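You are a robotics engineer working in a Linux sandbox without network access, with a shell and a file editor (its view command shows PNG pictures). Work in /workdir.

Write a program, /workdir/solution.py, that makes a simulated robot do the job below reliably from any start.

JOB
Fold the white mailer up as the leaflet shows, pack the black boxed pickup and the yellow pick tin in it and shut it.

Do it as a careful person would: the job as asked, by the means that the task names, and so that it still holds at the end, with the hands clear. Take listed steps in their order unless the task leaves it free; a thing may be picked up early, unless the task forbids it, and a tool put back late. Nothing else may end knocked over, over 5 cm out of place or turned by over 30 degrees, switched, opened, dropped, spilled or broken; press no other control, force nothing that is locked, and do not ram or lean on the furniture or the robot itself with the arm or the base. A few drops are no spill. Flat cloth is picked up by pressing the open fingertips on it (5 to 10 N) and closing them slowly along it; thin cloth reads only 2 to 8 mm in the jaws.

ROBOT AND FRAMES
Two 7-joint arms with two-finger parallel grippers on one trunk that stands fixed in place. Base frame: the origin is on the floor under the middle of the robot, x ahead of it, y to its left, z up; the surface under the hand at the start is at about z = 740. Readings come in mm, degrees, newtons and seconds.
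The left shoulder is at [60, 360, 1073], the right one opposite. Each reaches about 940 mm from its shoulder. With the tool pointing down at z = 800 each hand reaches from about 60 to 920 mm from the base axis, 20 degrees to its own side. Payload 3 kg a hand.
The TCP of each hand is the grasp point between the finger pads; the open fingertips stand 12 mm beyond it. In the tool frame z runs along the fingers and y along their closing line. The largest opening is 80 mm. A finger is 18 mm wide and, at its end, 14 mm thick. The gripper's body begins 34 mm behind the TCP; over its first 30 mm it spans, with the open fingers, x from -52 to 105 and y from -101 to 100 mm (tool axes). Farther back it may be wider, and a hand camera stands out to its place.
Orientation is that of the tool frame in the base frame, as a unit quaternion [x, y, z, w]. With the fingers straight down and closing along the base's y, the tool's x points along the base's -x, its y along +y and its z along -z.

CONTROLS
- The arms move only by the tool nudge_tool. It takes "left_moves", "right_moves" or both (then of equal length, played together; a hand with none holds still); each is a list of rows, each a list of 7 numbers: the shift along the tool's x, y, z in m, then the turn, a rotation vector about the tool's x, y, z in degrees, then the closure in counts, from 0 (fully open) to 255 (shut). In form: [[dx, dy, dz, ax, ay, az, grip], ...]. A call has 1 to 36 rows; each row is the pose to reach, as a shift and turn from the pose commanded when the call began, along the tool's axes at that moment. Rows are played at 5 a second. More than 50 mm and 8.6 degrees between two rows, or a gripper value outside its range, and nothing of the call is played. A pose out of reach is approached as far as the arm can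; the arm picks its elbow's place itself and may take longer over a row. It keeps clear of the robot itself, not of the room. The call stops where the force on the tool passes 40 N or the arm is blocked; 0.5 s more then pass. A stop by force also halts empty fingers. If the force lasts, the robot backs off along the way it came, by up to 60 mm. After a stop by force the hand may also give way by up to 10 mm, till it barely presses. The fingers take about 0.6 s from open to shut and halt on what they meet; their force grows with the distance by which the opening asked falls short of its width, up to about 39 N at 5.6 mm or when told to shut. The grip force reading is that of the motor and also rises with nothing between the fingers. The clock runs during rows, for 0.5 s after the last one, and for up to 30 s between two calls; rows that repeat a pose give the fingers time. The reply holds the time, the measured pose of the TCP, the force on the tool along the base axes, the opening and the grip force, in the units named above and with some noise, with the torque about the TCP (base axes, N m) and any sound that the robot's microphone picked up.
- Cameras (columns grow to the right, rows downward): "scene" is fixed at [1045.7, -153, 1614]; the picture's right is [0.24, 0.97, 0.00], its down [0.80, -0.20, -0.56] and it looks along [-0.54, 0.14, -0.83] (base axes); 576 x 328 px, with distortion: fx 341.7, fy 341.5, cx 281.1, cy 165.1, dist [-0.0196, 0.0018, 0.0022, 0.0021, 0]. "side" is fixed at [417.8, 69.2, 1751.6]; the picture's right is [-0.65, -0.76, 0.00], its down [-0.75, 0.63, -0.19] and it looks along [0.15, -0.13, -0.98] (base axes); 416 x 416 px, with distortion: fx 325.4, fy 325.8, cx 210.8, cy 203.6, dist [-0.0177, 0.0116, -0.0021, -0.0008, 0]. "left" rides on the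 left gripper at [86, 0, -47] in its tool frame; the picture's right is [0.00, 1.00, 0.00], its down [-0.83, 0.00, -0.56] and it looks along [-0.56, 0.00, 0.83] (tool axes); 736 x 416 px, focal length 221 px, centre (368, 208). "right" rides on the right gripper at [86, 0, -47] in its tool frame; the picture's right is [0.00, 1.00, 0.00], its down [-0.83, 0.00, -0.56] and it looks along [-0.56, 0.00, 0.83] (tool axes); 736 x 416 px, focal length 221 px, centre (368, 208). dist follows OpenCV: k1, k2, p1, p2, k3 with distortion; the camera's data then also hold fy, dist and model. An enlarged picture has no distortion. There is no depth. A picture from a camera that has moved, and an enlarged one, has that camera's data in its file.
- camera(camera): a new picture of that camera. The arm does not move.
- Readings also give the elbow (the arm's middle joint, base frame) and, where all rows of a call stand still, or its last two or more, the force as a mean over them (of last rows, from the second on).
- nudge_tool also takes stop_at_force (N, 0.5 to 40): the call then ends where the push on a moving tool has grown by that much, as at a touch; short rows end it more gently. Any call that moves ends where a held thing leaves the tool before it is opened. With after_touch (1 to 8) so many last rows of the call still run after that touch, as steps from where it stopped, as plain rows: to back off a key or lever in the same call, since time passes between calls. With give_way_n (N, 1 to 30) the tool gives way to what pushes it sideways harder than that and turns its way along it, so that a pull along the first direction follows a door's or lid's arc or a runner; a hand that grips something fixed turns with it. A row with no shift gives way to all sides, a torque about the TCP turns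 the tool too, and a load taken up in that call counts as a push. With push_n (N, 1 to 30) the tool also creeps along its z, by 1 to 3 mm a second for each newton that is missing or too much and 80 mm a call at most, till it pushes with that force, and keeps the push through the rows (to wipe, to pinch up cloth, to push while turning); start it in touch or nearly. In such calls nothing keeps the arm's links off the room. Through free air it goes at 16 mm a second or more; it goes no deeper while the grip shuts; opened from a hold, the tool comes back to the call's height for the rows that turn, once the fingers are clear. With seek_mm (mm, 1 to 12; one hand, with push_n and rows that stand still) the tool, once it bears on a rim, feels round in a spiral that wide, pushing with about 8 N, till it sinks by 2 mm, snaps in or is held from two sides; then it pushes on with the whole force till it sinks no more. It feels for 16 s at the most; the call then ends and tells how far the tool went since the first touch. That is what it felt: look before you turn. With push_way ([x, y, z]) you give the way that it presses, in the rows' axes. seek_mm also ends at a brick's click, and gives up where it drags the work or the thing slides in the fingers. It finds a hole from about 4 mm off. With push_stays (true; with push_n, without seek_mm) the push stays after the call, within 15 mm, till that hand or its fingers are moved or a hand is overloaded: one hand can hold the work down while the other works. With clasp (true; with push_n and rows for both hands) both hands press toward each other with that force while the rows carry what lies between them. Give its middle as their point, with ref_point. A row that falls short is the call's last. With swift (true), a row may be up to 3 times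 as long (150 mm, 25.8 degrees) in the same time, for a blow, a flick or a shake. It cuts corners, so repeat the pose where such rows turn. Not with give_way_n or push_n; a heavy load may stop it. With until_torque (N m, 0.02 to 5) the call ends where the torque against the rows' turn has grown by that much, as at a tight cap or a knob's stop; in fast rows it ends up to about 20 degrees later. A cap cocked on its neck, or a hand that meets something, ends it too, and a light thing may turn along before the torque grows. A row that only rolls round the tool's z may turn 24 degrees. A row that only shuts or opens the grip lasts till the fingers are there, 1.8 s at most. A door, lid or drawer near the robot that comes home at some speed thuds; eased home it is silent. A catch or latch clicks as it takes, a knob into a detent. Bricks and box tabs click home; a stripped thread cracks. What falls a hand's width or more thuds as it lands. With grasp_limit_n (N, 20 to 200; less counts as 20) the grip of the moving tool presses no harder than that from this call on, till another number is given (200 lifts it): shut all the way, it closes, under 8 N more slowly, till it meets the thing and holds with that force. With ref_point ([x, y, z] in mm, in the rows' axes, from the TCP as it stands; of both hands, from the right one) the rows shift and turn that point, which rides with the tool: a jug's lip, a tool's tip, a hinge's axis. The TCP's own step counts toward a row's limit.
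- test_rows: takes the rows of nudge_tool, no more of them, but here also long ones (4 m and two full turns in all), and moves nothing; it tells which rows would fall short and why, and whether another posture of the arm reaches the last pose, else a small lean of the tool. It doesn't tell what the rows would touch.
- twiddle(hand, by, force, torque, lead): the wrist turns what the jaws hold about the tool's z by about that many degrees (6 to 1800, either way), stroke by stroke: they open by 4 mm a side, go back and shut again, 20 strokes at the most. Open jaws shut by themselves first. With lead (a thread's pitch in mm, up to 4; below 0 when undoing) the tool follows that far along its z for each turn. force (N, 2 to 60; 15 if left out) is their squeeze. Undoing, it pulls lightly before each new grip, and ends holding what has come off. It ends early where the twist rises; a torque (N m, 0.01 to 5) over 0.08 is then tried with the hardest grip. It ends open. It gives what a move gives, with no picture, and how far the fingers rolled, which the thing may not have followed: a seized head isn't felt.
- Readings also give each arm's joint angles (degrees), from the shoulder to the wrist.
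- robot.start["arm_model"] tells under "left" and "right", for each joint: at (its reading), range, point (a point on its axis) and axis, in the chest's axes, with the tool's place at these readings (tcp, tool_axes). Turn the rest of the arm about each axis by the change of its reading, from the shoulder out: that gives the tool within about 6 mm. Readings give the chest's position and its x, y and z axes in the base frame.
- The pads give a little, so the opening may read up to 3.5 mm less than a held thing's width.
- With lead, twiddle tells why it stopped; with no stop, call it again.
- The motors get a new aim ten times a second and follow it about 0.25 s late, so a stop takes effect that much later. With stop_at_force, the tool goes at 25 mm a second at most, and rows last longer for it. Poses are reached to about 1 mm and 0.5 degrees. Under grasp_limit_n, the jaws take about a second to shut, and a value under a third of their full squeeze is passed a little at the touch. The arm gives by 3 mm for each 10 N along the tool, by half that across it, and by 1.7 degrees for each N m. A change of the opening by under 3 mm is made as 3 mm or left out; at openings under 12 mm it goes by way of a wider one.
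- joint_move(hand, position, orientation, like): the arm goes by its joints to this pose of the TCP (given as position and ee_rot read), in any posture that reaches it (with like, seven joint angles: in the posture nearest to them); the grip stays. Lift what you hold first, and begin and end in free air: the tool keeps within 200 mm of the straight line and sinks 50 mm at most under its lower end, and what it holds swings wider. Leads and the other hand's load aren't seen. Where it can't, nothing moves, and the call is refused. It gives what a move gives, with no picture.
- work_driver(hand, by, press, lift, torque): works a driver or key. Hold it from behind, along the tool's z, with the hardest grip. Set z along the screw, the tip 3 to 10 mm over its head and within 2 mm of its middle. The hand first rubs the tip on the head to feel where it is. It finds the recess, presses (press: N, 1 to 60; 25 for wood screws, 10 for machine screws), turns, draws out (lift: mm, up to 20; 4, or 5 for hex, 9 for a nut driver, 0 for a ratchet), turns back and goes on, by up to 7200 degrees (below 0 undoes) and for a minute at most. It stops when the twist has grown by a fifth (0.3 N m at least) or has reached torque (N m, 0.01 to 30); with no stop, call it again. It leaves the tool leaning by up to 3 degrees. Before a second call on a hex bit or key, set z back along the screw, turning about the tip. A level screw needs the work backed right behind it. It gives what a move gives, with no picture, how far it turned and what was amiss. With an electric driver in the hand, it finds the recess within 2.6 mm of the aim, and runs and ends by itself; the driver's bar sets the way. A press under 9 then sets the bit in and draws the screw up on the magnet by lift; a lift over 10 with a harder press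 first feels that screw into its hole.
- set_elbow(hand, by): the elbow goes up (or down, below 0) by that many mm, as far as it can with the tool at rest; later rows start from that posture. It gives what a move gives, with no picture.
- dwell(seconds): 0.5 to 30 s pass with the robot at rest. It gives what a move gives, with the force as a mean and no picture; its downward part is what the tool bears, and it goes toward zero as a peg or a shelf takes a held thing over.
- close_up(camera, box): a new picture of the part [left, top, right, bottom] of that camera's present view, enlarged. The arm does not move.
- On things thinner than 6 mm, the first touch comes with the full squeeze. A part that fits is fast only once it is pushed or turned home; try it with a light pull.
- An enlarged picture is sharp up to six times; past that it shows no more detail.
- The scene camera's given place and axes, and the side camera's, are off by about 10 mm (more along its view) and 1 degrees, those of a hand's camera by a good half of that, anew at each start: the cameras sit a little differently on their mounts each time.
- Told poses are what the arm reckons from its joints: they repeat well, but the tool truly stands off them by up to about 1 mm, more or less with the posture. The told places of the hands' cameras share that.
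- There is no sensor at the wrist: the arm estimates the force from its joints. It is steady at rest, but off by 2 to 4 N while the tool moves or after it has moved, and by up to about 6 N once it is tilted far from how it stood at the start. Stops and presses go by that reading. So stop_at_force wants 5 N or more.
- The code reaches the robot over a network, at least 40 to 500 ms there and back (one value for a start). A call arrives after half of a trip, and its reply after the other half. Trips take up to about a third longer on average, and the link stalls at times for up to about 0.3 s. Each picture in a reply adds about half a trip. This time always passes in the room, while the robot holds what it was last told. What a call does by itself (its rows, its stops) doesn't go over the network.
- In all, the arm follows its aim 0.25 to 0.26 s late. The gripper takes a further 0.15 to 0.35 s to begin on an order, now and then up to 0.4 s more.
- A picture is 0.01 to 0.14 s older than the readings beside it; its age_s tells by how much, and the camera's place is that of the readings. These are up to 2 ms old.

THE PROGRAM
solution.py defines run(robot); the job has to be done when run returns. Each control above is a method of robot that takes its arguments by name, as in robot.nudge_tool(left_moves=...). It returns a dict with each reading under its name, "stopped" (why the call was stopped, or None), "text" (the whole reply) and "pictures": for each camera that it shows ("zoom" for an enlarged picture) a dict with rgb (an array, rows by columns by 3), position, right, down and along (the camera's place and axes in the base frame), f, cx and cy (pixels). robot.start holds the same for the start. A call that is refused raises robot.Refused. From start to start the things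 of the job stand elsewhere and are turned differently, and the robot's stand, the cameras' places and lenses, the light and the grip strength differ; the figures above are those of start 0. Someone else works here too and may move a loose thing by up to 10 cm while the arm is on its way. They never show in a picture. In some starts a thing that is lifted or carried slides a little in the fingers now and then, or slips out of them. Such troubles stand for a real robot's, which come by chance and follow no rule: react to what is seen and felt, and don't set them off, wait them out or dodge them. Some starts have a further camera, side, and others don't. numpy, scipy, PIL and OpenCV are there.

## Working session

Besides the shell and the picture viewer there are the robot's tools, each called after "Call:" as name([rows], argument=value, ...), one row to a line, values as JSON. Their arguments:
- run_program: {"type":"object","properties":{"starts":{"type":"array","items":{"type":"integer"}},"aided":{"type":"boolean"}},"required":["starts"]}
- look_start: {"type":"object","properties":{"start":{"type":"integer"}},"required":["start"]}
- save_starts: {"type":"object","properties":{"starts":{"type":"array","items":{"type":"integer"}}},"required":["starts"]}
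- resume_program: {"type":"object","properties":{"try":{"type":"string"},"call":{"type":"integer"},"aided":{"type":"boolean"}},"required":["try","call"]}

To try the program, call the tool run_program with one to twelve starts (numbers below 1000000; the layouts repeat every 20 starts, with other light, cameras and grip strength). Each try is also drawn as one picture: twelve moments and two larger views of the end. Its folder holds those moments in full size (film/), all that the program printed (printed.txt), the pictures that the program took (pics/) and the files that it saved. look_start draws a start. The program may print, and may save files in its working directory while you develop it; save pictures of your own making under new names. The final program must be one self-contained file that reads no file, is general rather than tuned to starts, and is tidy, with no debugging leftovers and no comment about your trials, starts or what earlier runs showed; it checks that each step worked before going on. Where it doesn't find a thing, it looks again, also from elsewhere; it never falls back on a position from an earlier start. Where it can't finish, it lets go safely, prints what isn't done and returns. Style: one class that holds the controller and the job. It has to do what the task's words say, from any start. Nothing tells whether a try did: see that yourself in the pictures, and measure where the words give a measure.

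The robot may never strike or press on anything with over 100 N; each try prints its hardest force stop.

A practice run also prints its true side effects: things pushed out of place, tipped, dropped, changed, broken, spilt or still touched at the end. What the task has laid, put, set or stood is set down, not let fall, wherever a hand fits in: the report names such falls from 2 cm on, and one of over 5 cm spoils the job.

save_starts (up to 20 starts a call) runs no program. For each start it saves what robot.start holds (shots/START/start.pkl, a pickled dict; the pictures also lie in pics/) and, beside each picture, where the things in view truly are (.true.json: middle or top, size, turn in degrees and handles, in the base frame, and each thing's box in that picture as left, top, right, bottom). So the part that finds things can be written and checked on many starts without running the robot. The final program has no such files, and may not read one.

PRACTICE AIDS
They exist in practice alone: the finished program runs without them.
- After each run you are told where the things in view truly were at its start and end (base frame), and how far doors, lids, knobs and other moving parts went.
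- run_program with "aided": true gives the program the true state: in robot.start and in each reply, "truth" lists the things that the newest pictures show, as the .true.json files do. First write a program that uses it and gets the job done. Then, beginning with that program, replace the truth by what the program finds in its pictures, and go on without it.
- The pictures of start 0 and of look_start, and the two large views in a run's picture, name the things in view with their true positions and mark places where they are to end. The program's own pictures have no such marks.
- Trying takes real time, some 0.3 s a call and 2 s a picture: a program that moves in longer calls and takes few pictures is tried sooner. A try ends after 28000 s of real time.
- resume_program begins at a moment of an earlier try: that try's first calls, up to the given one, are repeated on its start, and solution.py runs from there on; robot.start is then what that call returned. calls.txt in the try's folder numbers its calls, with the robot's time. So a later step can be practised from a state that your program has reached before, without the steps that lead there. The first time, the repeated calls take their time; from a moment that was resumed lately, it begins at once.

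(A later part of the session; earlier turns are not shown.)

```bash
cd /workdir && cat src/a_geometry.py
```

```text
"""Fold the white mailer, pack the boxed pickup and the pick tin in it, and shut it.

Every step follows one pattern: look, work, let go, look again, and repeat the
work if the pictures do not show its result.  Looking fits a hinged model of the
mailer to the pictures of the two hand cameras.

Lengths are in mm, angles in degrees and forces in N.  The box frame has its
origin on the table under the middle of the mailer's base, u to the robot's
right, v toward the lid and w up.  A pose is (position, rotation, jaw opening).
"""
from functools import lru_cache, partial

import cv2
import numpy as np
from numpy import interp
from scipy.spatial.transform import Rotation

HANDS = ("left", "right")
OTHER = {"left": "right", "right": "left"}
SIDE = {"left": -1, "right": 1}
UP = np.array([0.0, 0.0, 1.0])
TABLE = 740.0
CARD = 2.7
PICKUP, TIN = "pickup", "pick tin"
ITEM_SIZE = {PICKUP: (88, 40, 18), TIN: (49, 49, 16)}
SLIDE_SPOTS = [(-182, 182), (-182, 120), (-120, 182), (-120, 120), (-182, 55), (-55, 182)]  # u of the two hands


# ---------------------------------------------------------------- geometry

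def vec(x, y, z=0):
    return np.array([x, y, z], float)


def unit(v):
    return v / np.linalg.norm(v, axis=-1, keepdims=True)


def cross(a, b):
    return vec(a[1] * b[2] - a[2] * b[1], a[2] * b[0] - a[0] * b[2], a[0] * b[1] - a[1] * b[0])


def sin(angle):
    return np.sin(np.radians(angle))


def cos(angle):
    return np.cos(np.radians(angle))


def turn(axis, angle):
    return cv2.Rodrigues(axis * np.radians(angle))[0]


def rotvec(rotation):
    return Rotation.from_matrix(rotation).as_rotvec(degrees=True)


def lean(toward, angle):
    """The rotation that tips the vertical toward a level unit vector."""
    return turn(cross(UP, toward), angle)


def downward(x_axis):
    """The tool's rotation with the fingers down and the camera toward x_axis."""
    return np.column_stack([x_axis, cross(-UP, x_axis), -UP])


def blend(a, b, fractions):
    """Positions and rotations at fractions of the way from pose a to pose b."""
    change = rotvec(a[1].T @ b[1])
    return [(a[0] + (b[0] - a[0]) * f, a[1] @ turn(change, f)) for f in fractions]


def fractions(a, b, step, turn_step):
    """Even fractions that cut the way from pose a to pose b into small enough steps."""
    count = max(np.linalg.norm(b[0] - a[0]) / step, np.linalg.norm(rotvec(a[1].T @ b[1])) / turn_step)
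    count = max(1, int(np.ceil(count - 1e-6)))
    return np.arange(1, count + 1) / count


def span(start, end, step):
    """Values from start to end, both included, at most step apart."""
    return np.linspace(start, end, int(abs(end - start) / step) + 2)


def box_distance(boxes, points):
    """The least signed distance from points to boxes, given as (low, high) for x, y and z."""
    if not len(points):
        return np.inf
    return box_distances(boxes, points).min()


def box_distances(boxes, points):
    d = np.maximum(boxes[:, ::2] - points[:, None], points[:, None] - boxes[:, 1::2])
    return (np.linalg.norm(np.maximum(d, 0), axis=2) + np.minimum(d.max(2), 0)).min(1)


# ---------------------------------------------------------------- the hands

TIP = vec(0, 0, 11.6)
HALF_FINGER, FINGER = 8.7, 13.5
CAMERA = vec(86, 0, -47)
HAND_BODY = np.array([
    [-20, 20, -103, 103, -100, -34], [-32, 32, -100, 100, -112, -85], [-53, -20, -18, 18, -82, -42],
    [72, 112, -15, 15, -82, -46], [20, 72, -10, 10, -95, -70],
    [-40, 40, -40, 40, -260, -100], [-25, 25, 40, 90, -155, -115]], float)


def hand_boxes(opening):
    """The hand as boxes in the tool frame."""
    y = opening / 2
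    return np.vstack([HAND_BODY, [
        [-10, 10, y, y + 22, -34, -10], [-10, 10, -y - 22, -y, -34, -10],
        [-HALF_FINGER, HALF_FINGER, y, y + FINGER, -10, TIP[2]],
        [-HALF_FINGER, HALF_FINGER, -y - FINGER, -y, -10, TIP[2]]]])


@lru_cache(maxsize=None)
def hand_points(opening):
    """Points along the edges of the hand's boxes, for a whole number of mm of opening."""
    points = []
    for box in hand_boxes(opening):
        grid = np.meshgrid(*[span(box[2 * i], box[2 * i + 1], 18) for i in range(3)])
        grid = np.stack(grid, -1).reshape(-1, 3)
        points.append(grid[(np.isclose(grid, box[::2]) | np.isclose(grid, box[1::2])).sum(1) >= 2])
    return np.vstack(points)


def hand_height(position, rotation, opening):
    """Height of the hand's lowest point over the table."""
    return (hand_points(round(opening)) @ rotation[2]).min() + position[2] - TABLE


def leading_corner(rotation, direction):
    """The point of the shut fingertips (tool frame) that leads along a direction."""
    d = np.clip(30 * rotation.T @ direction, -1, 1)
    return TIP + vec(HALF_FINGER * d[0], FINGER * d[1])


# ---------------------------------------------------------------- the arms

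JOINT_RANGE = np.array([[-164, 164], [-99, 99], [-164, 164], [35, 174], [-164, 164], [-33, 179], [-209, 119]])
JOINT_POINTS = np.array([[0, 0, 0], [0, 0, 0], [0, 0, 316], [82.5, 0, 316], [0, 0, 700], [0, 0, 700], [-88, 0, 807]])
SHOULDER = {hand: vec(60, -360 * SIDE[hand], 1073) for hand in HANDS}
LINK_BALLS = [  # joint that carries them, first and last middle on the left arm, number, radius
    (3, (82.5, 0, 316), (0, 0, 407), 3, 60), (4, (0, 0, 407), (0, 0, 487), 3, 55),
    (4, (0, -60, 527), (0, -85, 700), 6, 45), (5, (0, 0, 700), (-88, 0, 700), 3, 52),
    (5, (-88, 0, 662), (-88, 0, 727), 2, 45), (6, (-88, 0, 757), (-88, 0, 797), 2, 45)]
BALL_MIDDLES = {hand: [(joint, np.linspace(a, b, n) * [1, -SIDE[hand], 1]) for joint, a, b, n, _ in LINK_BALLS]
                for hand in HANDS}
BALL_RADIUS = np.concatenate([[radius] * n for *_, n, radius in LINK_BALLS])
FOREARM = 12  # so many of the balls make up the forearm


def arm_frames(hand, joints):
    """Tool position and rotation, the joints' points and axes, and the links' frames."""
    rotation, shift = np.eye(3), SHOULDER[hand]
    points, axes, links = [], [], []
    for i, (point, angle) in enumerate(zip(JOINT_POINTS, joints)):
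        axis = vec(0, 1) if i % 2 else SIDE[hand] * UP
        points.append(rotation @ point + shift)
        axes.append(rotation @ axis)
        rotation = rotation @ turn(axis, angle)
        shift = points[-1] - rotation @ point
        links.append((rotation, shift))
    return rotation @ vec(-88, 0, 907) + shift, rotation, np.array(points), np.array(axes), links


def arm_shape(hand, joints):
    """Tool position and rotation, and the middles of the balls that stand for the links."""
    position, rotation, _, _, links = arm_frames(hand, joints)
    return position, rotation, np.vstack([m @ links[i][0].T + links[i][1] for i, m in BALL_MIDDLES[hand]])


def track(hand, joints, position, rotation):
    """The joint angles after a short move of the tool, with the least change as the robot does it."""
    for _ in range(3):
        tool, attitude, points, axes, _ = arm_frames(hand, joints)
        error = np.r_[(position - tool) / 1000, 0.3 * cv2.Rodrigues(rotation @ attitude.T)[0].ravel()]
        if np.abs(error).max() < 2e-4:
            break
        jacobian = np.vstack([np.cross(axes, tool - points).T / 1000, 0.3 * axes.T])
        joints = joints + np.degrees(jacobian.T @ np.linalg.solve(jacobian @ jacobian.T + 1e-5 * np.eye(6), error))
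    return joints


def joint_slack(joints):
    return np.minimum(joints - JOINT_RANGE[:, 0], JOINT_RANGE[:, 1] - joints).min()


def postures(hand, position, rotation):
    """(joint angles, the elbow's swivel outward) for the postures that reach a pose."""
    side = SIDE[hand]
    reach = position - SHOULDER[hand]
    bearing = np.degrees(np.arctan2(reach[1], reach[0]))
    heading = np.degrees(np.arctan2(-rotation[1, 0], -rotation[0, 0]))
    first = np.array([bearing * side, 20, 0, 125, 0, 35, ((bearing - heading) * side + 225) % 360 - 225])
    start, goal = arm_frames(hand, first)[:2], (position, rotation)
    for pose in blend(start, goal, fractions(start, goal, 80, 20)) + [goal]:
        first = track(hand, first, *pose)
    if np.linalg.norm(arm_frames(hand, first)[0] - position) > 2:
        return []
    found = []
    for way in (1, -1):
        joints, drift = first, vec(way, 0) @ np.eye(3, 7)
        for i in range(26):
            tool, _, points, axes, _ = arm_frames(hand, joints)
            line, elbow = unit(points[4] - points[0]), points[3] - points[0]
            above = unit(UP - line * line[2])
            swivel = np.degrees(np.arctan2(-side * elbow @ cross(above, line), elbow @ above))
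            wrapped = np.r_[joints[:6], (joints[6] + 225) % 360 - 225]
            if not -30 < swivel < 80:
                if i:
                    break
            elif joint_slack(wrapped) > 3 and all(np.abs(wrapped - other).max() > 9 for other, _ in found):
                found.append((wrapped, swivel))
            free = np.linalg.svd(np.vstack([np.cross(axes, tool - points).T / 1000, axes.T]))[2][-1]
            drift = free * np.sign(free @ drift)
            joints = track(hand, joints + 14 * drift, position, rotation)
    return found


def courses(hand, poses):
    """For each posture that can go on through all poses: its start, slack, swivel and shapes.

    The slack is small where a joint nears its end or has to race.
    """
    found = []
    for start, swivel in postures(hand, *poses[0][:2]):
        joints, slack, shapes = start, joint_slack(start), [arm_shape(hand, start)]
        for a, b in zip(poses, poses[1:]):
            for pose in blend(a, b, fractions(a, b, 60, 15)):
                before, joints = joints, track(hand, joints, *pose)
                slack = min(slack, joint_slack(joints), 45 - np.abs(joints - before).max())
            shapes.append(arm_shape(hand, joints))
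        if all(np.linalg.norm(shape[0] - pose[0]) < 2 for shape, pose in zip(shapes, poses)):
            found.append((start, slack, swivel, shapes))
    return found


def cramp(hand, position):
    """How much too near to its shoulder a place is for a hand that points down."""
    return max(0, 325 - np.linalg.norm((position - SHOULDER[hand])[:2]))


def forearm_gap(a, b):
    """The least gap between either arm's forearm and the other arm, for two arm shapes."""
    gaps = []
    for (_, _, balls), (position, rotation, others) in ((a, b), (b, a)):
        balls, radius = balls[:FOREARM], BALL_RADIUS[:FOREARM]
        gaps.append((box_distances(HAND_BODY[:5], (balls - position) @ rotation) - radius).min() + 10)
        gaps.append((np.linalg.norm(balls[:, None] - others, axis=2) - radius[:, None] - BALL_RADIUS).min())
    return min(gaps)


def hand_gap(a, b):
    """The least gap between the hands at two poses."""
    if np.linalg.norm(a[0] - b[0]) > 400:
        return np.inf
    return min(box_distance(hand_boxes(q[2]), (hand_points(round(p[2])) @ p[1].T + p[0] - q[0]) @ q[1])
               for p, q in ((a, b), (b, a)))


def course_merit(course, other_shape):
    _, slack, swivel, shapes = course
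    gap = min(forearm_gap(shape, other_shape) for shape in shapes)
    return min(gap - 25, 3 * (slack - 4), 45) - 0.1 * abs(swivel - 20)


# ---------------------------------------------------------------- the mailer

def build_panels():
    """name: (parent, the crease's distance from the middle, outward direction, outline when flat)."""
    def mirror(outline, su, sv=1):
        return [(su * u, sv * v) for u, v in outline]

    def across_u(half):
        return half + mirror(half[::-1], -1)

    def across_v(half):
        return half + mirror(half[::-1], 1, -1)

    panels = {
        "base": (None, 0, vec(0, 0), across_u([(88, -54), (88, 54)])),
        "front wall": ("base", 54, vec(0, -1), across_u([(4, -102.8), (8.7, -106.6), (10.5, -112.5),
                                                         (85.2, -112.5), (85.2, -54)])),
        "back wall": ("base", 54, vec(0, 1), across_u([(85.2, 54), (85.2, 113)])),
        "lid": ("back wall", 113, vec(0, 1), across_u([(77.4, 113), (77.4, 217)])),
        "tuck flap": ("lid", 217, vec(0, 1), across_u([(72.3, 217), (72.3, 245), (69, 257.5), (59.8, 266.7),
                                                       (47.3, 270)]))}
    ear = [(85, 57), (130.5, 57), (134.5, 61), (134.5, 96), (110, 109), (85, 111)]
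    wing = [(77.4, 114), (88, 116), (100, 125), (110, 135), (126.5, 158), (126.5, 193), (77.4, 210)]
    for name, side in SIDE.items():
        for part, parent, crease, outline in (
                ("front ear", "front wall", 85, mirror(ear, 1, -1)),
                ("back ear", "back wall", 85, ear),
                ("lid wing", "lid", 77.4, wing),
                ("outer wall", "base", 88, across_v([(88, 55.3), (147.3, 55.3)])),
                ("wall top", f"{name} outer wall", 147.3, across_v([(147.3, 51.3), (154.3, 51.3)])),
                ("inner wall", f"{name} wall top", 154.3, across_v([(154.3, 51.3), (210.7, 48.3)]))):
            panels[f"{name} {part}"] = (parent, crease, vec(side, 0), mirror(outline, side))
    return panels


PANELS = build_panels()
HINGES = list(PANELS)[1:]


def side_wall(side):
    """The three hinges of a side wall, from the base outward."""
    return [f"{side} outer wall", f"{side} wall top", f"{side} inner wall"]


def panel_frames(angles):
    """Each panel's rotation and shift from where it lies flat, in the box frame."""
    frames = {"base": (np.eye(3), np.zeros(3))}
    for name in HINGES:
        parent, crease, outward, _ = PANELS[name]
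        rotation, shift = frames[parent]
        fold = turn(cross(outward, UP), angles.get(name, 0))
        pivot = crease * outward + UP * CARD / 2
        frames[name] = (rotation @ fold, shift + rotation @ (pivot - fold @ pivot))
    return frames


def sample_panels():
    """Points on the flat mailer: along the outlines (with their outward normals) and inside them."""
    rim, normals, rim_panel, inner, inner_panel = [], [], [], [], []
    for index, (_, _, _, outline) in enumerate(PANELS.values()):
        corners = np.array(outline, np.float32)
        sense = np.sign(cv2.contourArea(corners, True))
        for a, b in zip(corners, np.roll(corners, -1, 0)):
            count = int(np.linalg.norm(b - a) / 7) + 1
            rim += [vec(*(a + (b - a) * (i + 0.5) / count), CARD / 2) for i in range(count)]
            normals += [sense * unit(vec(b[1] - a[1], a[0] - b[0]))] * count
            rim_panel += [index] * count
        low, high = corners.min(0), corners.max(0)
        for u in np.arange(low[0] + 7, high[0] - 4, 14):
            for v in np.arange(low[1] + 7, high[1] - 4, 14):
                if cv2.pointPolygonTest(corners, (float(u), float(v)), True) > 3:
                    inner.append(vec(u, v, CARD / 2))
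                    inner_panel.append(index)
    return map(np.array, (rim, normals, rim_panel, inner, inner_panel))


RIM, RIM_NORMAL, RIM_PANEL, INNER, INNER_PANEL = sample_panels()


def stacked_frames(angles, origin, axes):
    """The rotations and shifts of all panels as arrays, for a box frame with this origin and these axes."""
    rotations, shifts = map(np.array, zip(*panel_frames(angles).values()))
    return axes @ rotations, shifts @ axes.T + origin


def place(frames, points, panels):
    """Where points of the flat mailer are, given the frames of their panels."""
    return np.einsum("nij,nj->ni", frames[0][panels], points) + frames[1][panels]


def card_points(angles, origin, axes):
    return place(stacked_frames(angles, origin, axes), np.vstack([RIM, INNER]), np.r_[RIM_PANEL, INNER_PANEL])


def item_outline(name):
    """The outline of an item seen from above, about its middle."""
    length, width, _ = ITEM_SIZE[name]
    if name == TIN:
        return np.array([vec(cos(a), sin(a)) * length / 2 for a in range(0, 360, 15)])
    corners = np.array([vec(1, 1), vec(-1, 1), vec(-1, -1), vec(1, -1)]) * vec(length, width) / 2
    return np.vstack([np.linspace(a, b, 7)[1:] for a, b in zip(corners, np.roll(corners, 1, 0))])
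```

```bash
cd /workdir && cat src/b_vision.py src/d_look.py
```

```text
# ---------------------------------------------------------------- pictures

CAMERA_AXES = np.array([[0, 1, 0], [-0.827, 0, -0.562], [-0.562, 0, 0.827]])
OUTLINES = [np.array([vec(u, v, CARD / 2) for u, v in panel[3]]) for panel in PANELS.values()]
PANEL_MAP = np.full((600, 600), 255, np.uint8)  # the flat mailer at 1 mm a cell, with its middle at 300
for number, corners in enumerate(OUTLINES):
    cv2.fillPoly(PANEL_MAP, [np.round(corners[:, :2] + 300).astype(np.int32)], number)


def project(view, points):
    rays = (points - view["position"]) @ view["axes"].T
    return view["centre"] - 0.5 + view["f"] * rays[..., :2] / np.maximum(rays[..., 2:], 1)


def rays_through(view, pixels):
    return (pixels + 0.5 - view["centre"]) / view["f"] @ view["axes"][:2] + view["axes"][2]


def sample(image, pixels, outside=0.0):
    """An image's values at a table of pixels."""
    return cv2.remap(image, pixels.astype(np.float32), None, cv2.INTER_LINEAR, borderValue=outside)


def make_view(picture, hand, tool_axes):
    """A hand camera's data, and maps from 0 to 1 of what its picture shows; the fingers count as 0.5."""
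    view = {"hand": hand, "tool": tool_axes, "position": np.array(picture["position"], float), "f": picture["f"],
            "axes": np.array([picture[key] for key in ("right", "down", "along")], float),
            "centre": np.array([picture["cx"], picture["cy"]])}
    rgb = cv2.GaussianBlur(picture["rgb"].astype(np.float32), (0, 0), 0.7) + 4
    red, green, blue = cv2.split(rgb)
    rays = rays_through(view, np.dstack(np.indices(red.shape)[::-1])) @ tool_axes
    clear, hue = -rays[..., 0] < 1.33 * rays[..., 2], np.log(blue / red)
    wooden = clear & (hue > -1.25) & (hue < -0.72)
    wood = np.median(rgb[wooden], 0) if wooden.any() else vec(160, 108, 63)
    tint, light = (hue - np.log(wood[2] / wood[0])) / 0.4, red / wood[0]
    pale = np.clip(tint, 0, 1)
    yellow = np.clip(np.log(green / blue * wood[2] / wood[1]) / 0.4, 0, 1) * (green / wood[1] > 0.9 * light)
    dark = np.maximum(np.clip((0.45 - light) / 0.15, 0, 1), pale * np.clip((0.85 - light) / 0.2, 0, 1))
    label = np.clip((tint - 0.9) / 0.2, 0, 1) * cv2.dilate(dark, np.ones((13, 13)))
    maps = {"clear": np.ones_like(red), "card": pale * np.clip((light - 0.2) / 0.15, 0, 1), TIN: yellow * (light > 0.3),
            PICKUP: cv2.morphologyEx(np.maximum(dark, label), cv2.MORPH_CLOSE, np.ones((5, 5))), "light": light}
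    view.update({name: np.where(clear, image, 0.5).astype(np.float32) for name, image in maps.items()})
    white = green + blue - red * np.float32((wood[1] + wood[2]) / wood[0])
    view["slope"] = np.dstack(np.gradient(white)[::-1]) * (4 / cv2.GaussianBlur(red, (0, 0), 4))[..., None]
    return view


def remount(view, error):
    """A view corrected for its camera's shift and turn on the mount."""
    tool = view["tool"]
    return {**view, "position": view["position"] + tool @ error[:3], "axes": view["axes"] @ turn(tool @ error[3:], 1).T}


def grid(centre, radius, step):
    line = np.arange(-(radius // step), radius // step + 1) * step
    return centre + np.array([vec(x, y) for x in line for y in line if np.hypot(x, y) <= radius])


def best_place(views, key, on, off, places, yaws):
    """(contrast, position, yaw) where a map is highest at the dots `on` and lowest at the dots `off`."""
    def mean(dots):
        return np.mean([sample(view[key], project(view, places[:, None] + dots), 0.5).mean(1) for view in views], 0)

    options = []
    for yaw in yaws:
        contrast = mean(on @ turn(UP, yaw).T) - mean(off @ turn(UP, yaw).T)
        options.append((contrast.max(), places[contrast.argmax()], yaw))
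    return max(options, key=lambda option: option[0])


def silhouette(view, frames):
    """The pixels that the mailer covers."""
    mask = np.zeros(view["card"].shape, np.uint8)
    for outline, rotation, shift in zip(OUTLINES, *frames):
        cv2.fillPoly(mask, [np.round(16 * project(view, outline @ rotation.T + shift)).astype(np.int32)], 1, shift=4)
    return mask > 0


def first_hits(view, frames, pixels):
    """The panel that each pixel shows and its depth, which is infinite beside the mailer."""
    start = np.einsum("pji,pj->pi", frames[0], view["position"] - frames[1])[:, None]
    ways = rays_through(view, pixels) @ frames[0]
    depth = (CARD * (start[..., 2] > CARD / 2) - start[..., 2]) / (ways[..., 2] + 1e-9)
    cells = np.clip(start[..., :2] + depth[..., None] * ways[..., :2] + 300.5, 0, 599).astype(int)
    depth[(PANEL_MAP[cells[..., 1], cells[..., 0]] != np.arange(len(PANELS))[:, None]) | (depth < 0)] = np.inf
    return depth.argmin(0), depth.min(0)


def edge_marks(view, frames, reach):
    """The card's edges that a view should show, and how much the picture looks like an edge across each.

    Gives their points on the flat mailer, their panels, pixels and outward normals, whether
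    they are on the mailer's outline, and the likeness at whole pixels from -reach to reach.
    """
    faces = frames[0][RIM_PANEL, :, 2]
    facing = np.sign(np.sum(faces * (view["position"] - place(frames, RIM, RIM_PANEL)), 1))
    points = RIM + facing[:, None] * UP * CARD / 2
    pixels, ahead = (project(view, place(frames, p, RIM_PANEL)) for p in (points, points + np.cross(UP, RIM_NORMAL)))
    along = unit(ahead - pixels + 1e-9)
    normals = along[:, ::-1] * [-1, 1] * facing[:, None]
    (own, depth), (other, beyond) = (first_hits(view, frames, pixels + shift * normals) for shift in (-2.5, 2.5))
    outline = np.isinf(beyond)
    behind = view["position"] + np.minimum(beyond, 1e4)[:, None] * rays_through(view, pixels + 2.5 * normals)
    step = np.abs(np.sum(faces * (behind - place(frames, points, RIM_PANEL)), 1)) > 8
    ridge = np.abs(np.sum(faces * frames[0][other, :, 2], 1)) < 0.7
    seen = ((own == RIM_PANEL) & np.isfinite(depth) & (outline | step | ridge)
            & (sample(view["clear"], pixels[None])[0] == 1))
    marks = [values[seen] for values in (points, RIM_PANEL, pixels, normals, outline)]
    if not seen.any():
        return *marks, np.zeros((0, 2 * reach + 1))
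    across = pixels[seen, None] + np.arange(-reach, reach + 1)[:, None] * normals[seen, None]
    slope = np.mean([sample(view["slope"], across + shift * along[seen, None]) for shift in (-2, 0, 2)], 0)
    fall = -np.sum(slope * normals[seen, None], 2)
    return *marks, np.maximum(fall, -0.6 * fall * ~outline[seen, None])


def mailer_scene(views, state):
    """The views and panel frames for a state: x, y, yaw, the hinges' angles and both cameras' mount errors."""
    mounts = dict(zip(HANDS, state[-12:].reshape(2, 6)))
    frames = stacked_frames(dict(zip(HINGES, state[3:])), vec(*state[:2], TABLE), turn(UP, state[2]))
    return [remount(view, mounts[view["hand"]]) for view in views], frames


def likeness(views, state):
    """How well a state explains the pictures, by the card's area and by its edges."""
    views, frames = mailer_scene(views, state)
    return sum((view["card"][silhouette(view, frames)] - 0.5).sum() * (340 / view["f"]) ** 2
               + 25 * (np.minimum(edge_marks(view, frames, 2)[-1].max(1) / 0.3, 1) - 0.45).sum() for view in views)


def scan_hinges(views, state, indices):
    """The state with these of its angles changed, by any amount, to suit the pictures."""
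    def best(candidates):
        return max(candidates, key=lambda c: likeness(views, c) - 1.5 * np.abs(c - state).sum())

    chosen = np.isin(np.arange(len(state)), indices)
    found = best([np.where(chosen, share * state, state) for share in np.arange(0, 1.15, 0.1)])
    for changes in (np.arange(-120, 121, 5), np.arange(-12, 13, 3)):
        for index in indices:
            low = -3 if "top" in HINGES[index - 3] else -25
            found = best([found + change * (np.arange(len(state)) == index) for change in changes
                          if change == 0 or low < found[index] + change < 125])
    return found


def fit_edges(views, state, spread, reaches):
    """Move a state, as far as its spread allows, until the model's edges lie on the pictures' edges."""
    free, prior = np.flatnonzero(spread), state
    for reach in reaches:
        seen, frames = mailer_scene(views, state)
        marks = [edge_marks(view, frames, reach) for view in seen]
        outline, profiles = (np.concatenate([mark[i] for mark in marks]) for i in (4, 5))
        offsets = np.arange(-reach, reach + 1)
        peaks = np.argmax(profiles * np.exp(-(offsets / reach) ** 2), 1)
        around = profiles ** 2 * (np.abs(offsets - offsets[peaks, None]) <= 1)
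        misses = around @ offsets / (around.sum(1) + 1e-9)
        trust = np.clip(np.sqrt(around.max(1)) / 0.3, 0, 1) ** 2 * np.where(outline, 0.4, 0.12)

        def shifts(change):
            seen, frames = mailer_scene(views, state + change)
            return np.concatenate([np.sum((project(view, place(frames, points, panels)) - pixels) * normals, 1)
                                   for view, (points, panels, pixels, normals, *_) in zip(seen, marks)])

        jacobian = np.column_stack([shifts(0.1 * change) / 0.1 for change in np.eye(len(state))[free]])
        step = np.zeros(len(free))
        for scale in np.geomspace(reach, max(0.8, reach / 6), 6):
            weights = trust / (1 + ((jacobian @ step - misses) / scale) ** 2) * min(1, 1.5 / scale) ** 2
            step = np.linalg.solve(jacobian.T * weights @ jacobian + np.diag(spread[free] ** -2.0),
                                   jacobian.T * weights @ misses + (prior - state)[free] / spread[free] ** 2)
        state = state + step @ np.eye(len(state))[free]
    return state


def search_mailer(views, state, radius, step, twists):
    """The state shifted and turned to where the mailer, folded as it is, best suits the pictures' colours."""
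    views, frames = mailer_scene(views, state)
    ring = RIM + 14 * RIM_NORMAL
    free = np.all([np.isinf(first_hits(view, frames, project(view, place(frames, ring, RIM_PANEL)))[1])
                   for view in views], 0)
    frames = mailer_scene([], np.r_[0, 0, 0, state[3:]])[1]
    on, off = place(frames, INNER, INNER_PANEL)[::5], place(frames, ring, RIM_PANEL)[free][::2]
    _, origin, yaw = best_place(views, "card", on, off, grid(vec(*state[:2]), radius, step), state[2] + twists)
    return np.r_[origin[:2], yaw, state[3:]]


def fit_mailer(views, state, hinges=(), calibrate=False):
    """The state that fits the pictures; the named hinges may be far from where it has them."""
    heights = place(mailer_scene([], state)[1], RIM, RIM_PANEL)[:, 2] - TABLE
    raised = [heights[RIM_PANEL == i].max() > 8 and "top" not in name for i, name in enumerate(HINGES, 1)]
    named = np.array([name in hinges for name in HINGES])
    spread = np.r_[20, 20, 8, np.where(named, 12, 6 * np.array(raised)),
                   calibrate * np.tile([4, 4, 6, 0.6, 0.6, 0.6], 2)]
    if not hinges:
        return fit_edges(views, state, spread, (16, 10, 6, 3, 3))
    state = fit_edges(views, state, spread * (np.arange(len(state)) < 3), (12, 6))
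    return fit_edges(views, scan_hinges(views, state, 3 + np.flatnonzero(named)), spread, (8, 5, 3, 3))


def outline_support(views, state):
    """The share of the mailer's outline that the worst of the views confirms."""
    views, frames = mailer_scene(views, state)
    marks = [edge_marks(view, frames, 2)[-2:] for view in views]
    return min(np.sum(profiles[outline].max(1) > 0.15) / max(outline.sum(), 30) for outline, profiles in marks)


def sharp_places(views, frames, places):
    """Which of some rows of places beside the mailer are in view, and which lie on a sharp edge across x in every view."""
    seen, smooth = [], []
    for view in views:
        covered = cv2.dilate(silhouette(view, frames).astype(np.uint8), np.ones((11, 11)))
        ends = [project(view, places + vec(shift, 0)) for shift in (-6, 6)]
        light, card = ([sample(view[key], pixels) for pixels in ends] for key in ("light", "card"))
        seen.append(np.all([sample(view["clear"] - covered, pixels) == 1 for pixels in ends], 0))
        smooth.append(seen[-1] & (np.abs(light[0] - light[1]) < 0.1 * (light[0] + light[1]))
                      & (np.abs(card[0] - card[1]) < 0.4))
    return np.any(seen, 0), np.any(seen, 0) & ~np.any(smooth, 0)


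def spot_item(view, name, places):
    """(contrast, position, yaw) of what looks most like an item, by its colour."""
    outline, top = item_outline(name), ITEM_SIZE[name][2] * UP
    on, off = np.vstack([0.8 * outline[::2], 0.5 * outline[::3]]) + top, outline + 14 * unit(outline) + top / 2
    return best_place([view], name, on, off, places, range(0, 180, 15) if name == PICKUP else [0])


def trace_item(view, name, position, yaw):
    """(position, yaw) of an item from its outline, near a rough place."""
    length, width, height = ITEM_SIZE[name]
    points = np.vstack([item_outline(name), item_outline(name) + height * UP])
    pixels = project(view, points @ turn(UP, yaw).T + position).astype(np.float32)
    hull = cv2.convexHull(pixels)
    rim = points[[cv2.pointPolygonTest(hull, pixel, True) < 0.3 for pixel in pixels.tolist()]]
    on, off = (np.vstack([rim * (1 + sense * margin * vec(2 / length, 2 / width)) for margin in (1, 3, 5)])
               for sense in (-1, 1))
    return best_place([view], name, on, off, grid(position, 14, 1), yaw + np.arange(-15, 16, 1.5) * (name == PICKUP))[1:]


    # ------------------------------------------------------------ looking

    def lookout(self, hand, camera, away, tilt):
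        """Put a hand's camera on a point, looking down and back against the level direction `away`."""
        rotation = lean(away, tilt) @ downward(away)
        pose = (camera - rotation @ CAMERA, rotation)
        if len(fractions(self.sent[hand], pose, 12, 3)) == 1:
            return
        other = arm_shape(OTHER[hand], self.joints(OTHER[hand]))
        options = courses(hand, [pose])
        if not options:
            raise RuntimeError(f"the {hand} camera does not get to its place")
        self.swing_arm(hand, *pose, max(options, key=lambda course: course_merit(course, other))[0])
        self.wait(0.5)

    def view(self, hand, points=None):
        """A picture of a hand's camera; with points, enlarged to the part that holds them."""
        position, rotation, _ = self.pose(hand)
        if points is None:
            picture = self.call("camera", camera=hand)["pictures"][hand]
        else:
            whole = self.robot.start["pictures"][hand]
            camera = {"position": position + rotation @ CAMERA, "axes": CAMERA_AXES @ rotation.T,
                      "f": whole["f"], "centre": np.array([whole["cx"], whole["cy"]])}
            pixels = project(camera, points)
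            size = np.array(whole["rgb"].shape[1::-1])
            half = size * np.clip(((np.ptp(pixels, axis=0) + 40) / size).max(), 0.55, 1) / 2
            middle = np.clip((pixels.min(0) + pixels.max(0)) / 2, half, size - half)
            box = np.array([middle - half, middle + half])
            picture = self.call("close_up", camera=hand, box=box.astype(int).ravel().tolist())["pictures"]["zoom"]
        return make_view(picture, hand, rotation)

    def overview(self, x, y=0, height=370):
        """Pictures of the whole table from the robot's side."""
        for hand in sorted(HANDS, key=lambda h: -SIDE[h] * self.sent[h][0][1]):
            self.lookout(hand, vec(x, y - 260 * SIDE[hand], TABLE + height), vec(-1, 0), 0)
        return [self.view(hand) for hand in HANDS]

    def side_views(self, hinges=(), shift=0, height=340):
        """Pictures of the mailer from its left and its right, with room for these hinges to be open."""
        points = np.vstack([card_points(angles, self.origin, self.axes)
                            for angles in (self.angles, {**self.angles, **dict.fromkeys(hinges, 0)})])
        middle = self.origin + vec(shift + 60 * (self.angles["back wall"] < 45), 0, height)
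        for hand, side in SIDE.items():
            self.lookout(hand, np.maximum(middle + side * vec(35, -300), vec(310, -np.inf)), vec(0, -side), 15)
        return [self.view(hand, points) for hand in HANDS]

    def corrected(self, views):
        return [remount(view, self.mount[view["hand"]]) for view in views]

    def state(self):
        return np.r_[self.origin[:2], self.yaw, [self.angles[name] for name in HINGES], *self.mount.values()]

    def adopt(self, views, state, least=0.55):
        """Believe a state if the pictures confirm enough of its outline.  Tells whether they do."""
        support = outline_support(views, state)
        if support < least:
            return False
        self.support = support
        self.origin, self.yaw = vec(*state[:2], TABLE), (state[2] + 270) % 360 - 270
        self.angles = dict(zip(HINGES, state[3:]))
        self.mount = dict(zip(HANDS, state[-12:].reshape(2, 6)))
        return True

    def fit(self, views, hinges):
        """Fit the mailer's place and folds, with more and more doubt in what was expected."""
        expected = self.state()
        shifted = search_mailer(views, expected, 40, 5, np.arange(-16, 17, 4))
        best = fit_mailer(views, shifted, hinges)
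        for start, doubted in ((expected, hinges), (None, HINGES), (expected, HINGES)):
            support = outline_support(views, best)
            if support > np.clip(self.support - 0.1, 0.66, 0.82):
                break
            other = fit_mailer(views, best if start is None else start, doubted)
            if likeness(views, other) > likeness(views, best) + 150 and outline_support(views, other) > support + 0.05:
                best = other
        return self.adopt(views, best)

    def locate_items(self, views, names):
        """Find items on the free table around the mailer, each in the view that shows it best."""
        views, frames = self.corrected(views), stacked_frames(self.angles, self.origin, self.axes)
        places = grid(vec((self.near + self.far) / 2, self.origin[1], TABLE), 620, 8)
        places = places[(places[:, 0] > self.near) & (places[:, 0] < self.far)]
        for name in names:
            spots = []
            for view in views:
                beside = {**view, name: np.where(silhouette(view, frames), np.float32(0.3), view[name])}
                spots.append((*spot_item(beside, name, places), view))
            contrast, position, yaw, view = max(
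                spots, key=lambda spot: spot[0] - np.linalg.norm(spot[1] - spot[3]["position"]) / 1000)
            if contrast > 0.5:
                self.items[name] = trace_item(view, name, position, yaw)

    def measure_table(self):
        """Find the table's near edge, and the first thing beyond the blank."""
        xs = np.arange(self.near - 30, self.far + 160, 2)
        places = np.array([[vec(x, self.origin[1] + y, TABLE) for y in range(-300, 301, 4)] for x in xs])
        seen, sharp = sharp_places(self.corrected([self.view(hand) for hand in HANDS]),
                                   stacked_frames(self.angles, self.origin, self.axes), places)
        for position, _ in self.items.values():
            seen &= np.linalg.norm(places - position, axis=2) > 80
        seen, sharp = seen.sum(1), (sharp & seen).sum(1)
        edge = xs[(sharp > np.maximum(0.5 * seen, 20)) & (xs < self.near + 60)]
        things = xs[((sharp > 5) | (seen < 50)) & (xs > self.far - 30)]
        self.near = edge[-1] - 6 if len(edge) else self.near
        self.far = things[0] + 4 if len(things) else xs[-1]

    def survey(self):
        """Find the blank and the items, and learn from the blank how the cameras sit on their mounts."""
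        for x, y, height in ((275, 0, 370), (275, 0, 430), (380, -60, 400), (230, 60, 400)):
            views = self.overview(x, y, height)
            rough = search_mailer(views, self.state(), 380, 14, np.arange(-180, 180, 8))
            if self.adopt(views, fit_mailer(views, rough, calibrate=True)):
                both = views + self.side_views()
                if self.adopt(both, fit_mailer(both, np.r_[self.state()[:-12], np.zeros(12)], calibrate=True), 0.7):
                    break
        else:
            raise RuntimeError("the mailer is not to be seen")
        stretch = card_points(self.angles, self.origin, self.axes)[:, 0]
        self.near, self.far = stretch.min(), stretch.max() + 5
        self.locate_items(views, list(ITEM_SIZE))
        self.measure_table()
        if len(self.items) < len(ITEM_SIZE):
            self.find_items()

    def look(self, *hinges):
        """Measure the mailer's place and folds; the named hinges may be far from what is expected."""
        if self.angles["back wall"] > 45:
            hinges += ("back wall",)
        for shift, height in ((0, 340), (-70, 390), (60, 390)):
            if self.fit(self.side_views(hinges, shift, height), hinges):
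                return
            whole = [self.view(hand) for hand in HANDS]
            moved = search_mailer(whole, self.state(), 150, 8, np.arange(-48, 49, 8))
            if self.adopt(whole, fit_mailer(whole, moved, hinges)) and self.fit(self.side_views(hinges), hinges):
                return
        raise RuntimeError("the mailer is not to be seen as it should be")

    def find_items(self):
        """Look for the items that are still on the table, from further places if need be."""
        self.items = {}
        for shift, y, height in ((40, 0, 370), (150, -70, 400), (-20, 70, 420)):
            wanted = [name for name in ITEM_SIZE if name not in {*self.packed, *self.items}]
            if wanted:
                self.locate_items(self.overview(max(self.near + shift, 200), self.origin[1] + y, height), wanted)

    def shows_inside(self, view, name):
        """Whether a view from above shows an item in the box: the tin by its colour, the pickup by its print."""
        view, = self.corrected([view])
        floor = np.array([[vec(u, v, 19) for u in range(-70, 71)] for v in range(-47, 48)])
        pixels = project(view, self.origin + floor @ self.axes.T)
        light, yellow = sample(view["light"], pixels), sample(view[TIN], pixels) > 0.5
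        tin = cv2.morphologyEx(yellow.astype(np.uint8), cv2.MORPH_OPEN, np.ones((7, 7)))
        if name == TIN:
            return tin.sum() > 400
        inked = light < 0.45 * cv2.dilate(light, np.ones((7, 7)))
        return np.sum(inked & ~(cv2.dilate(tin, np.ones((21, 21))) > 0)) > 250

    def lies_inside(self, name):
        """Look into the box from above, and from a second place if the item does not show."""
        self.lookout("left", vec(self.origin[0], self.origin[1] + 380, TABLE + 340), vec(0, 1), 0)
        for u in (60, 110):
            self.lookout("right", self.origin + self.axes @ vec(u, -15, 340), self.axes[:, 0], 0)
            if self.shows_inside(self.view("right", card_points(self.angles, self.origin, self.axes)), name):
                return True
        return False
```

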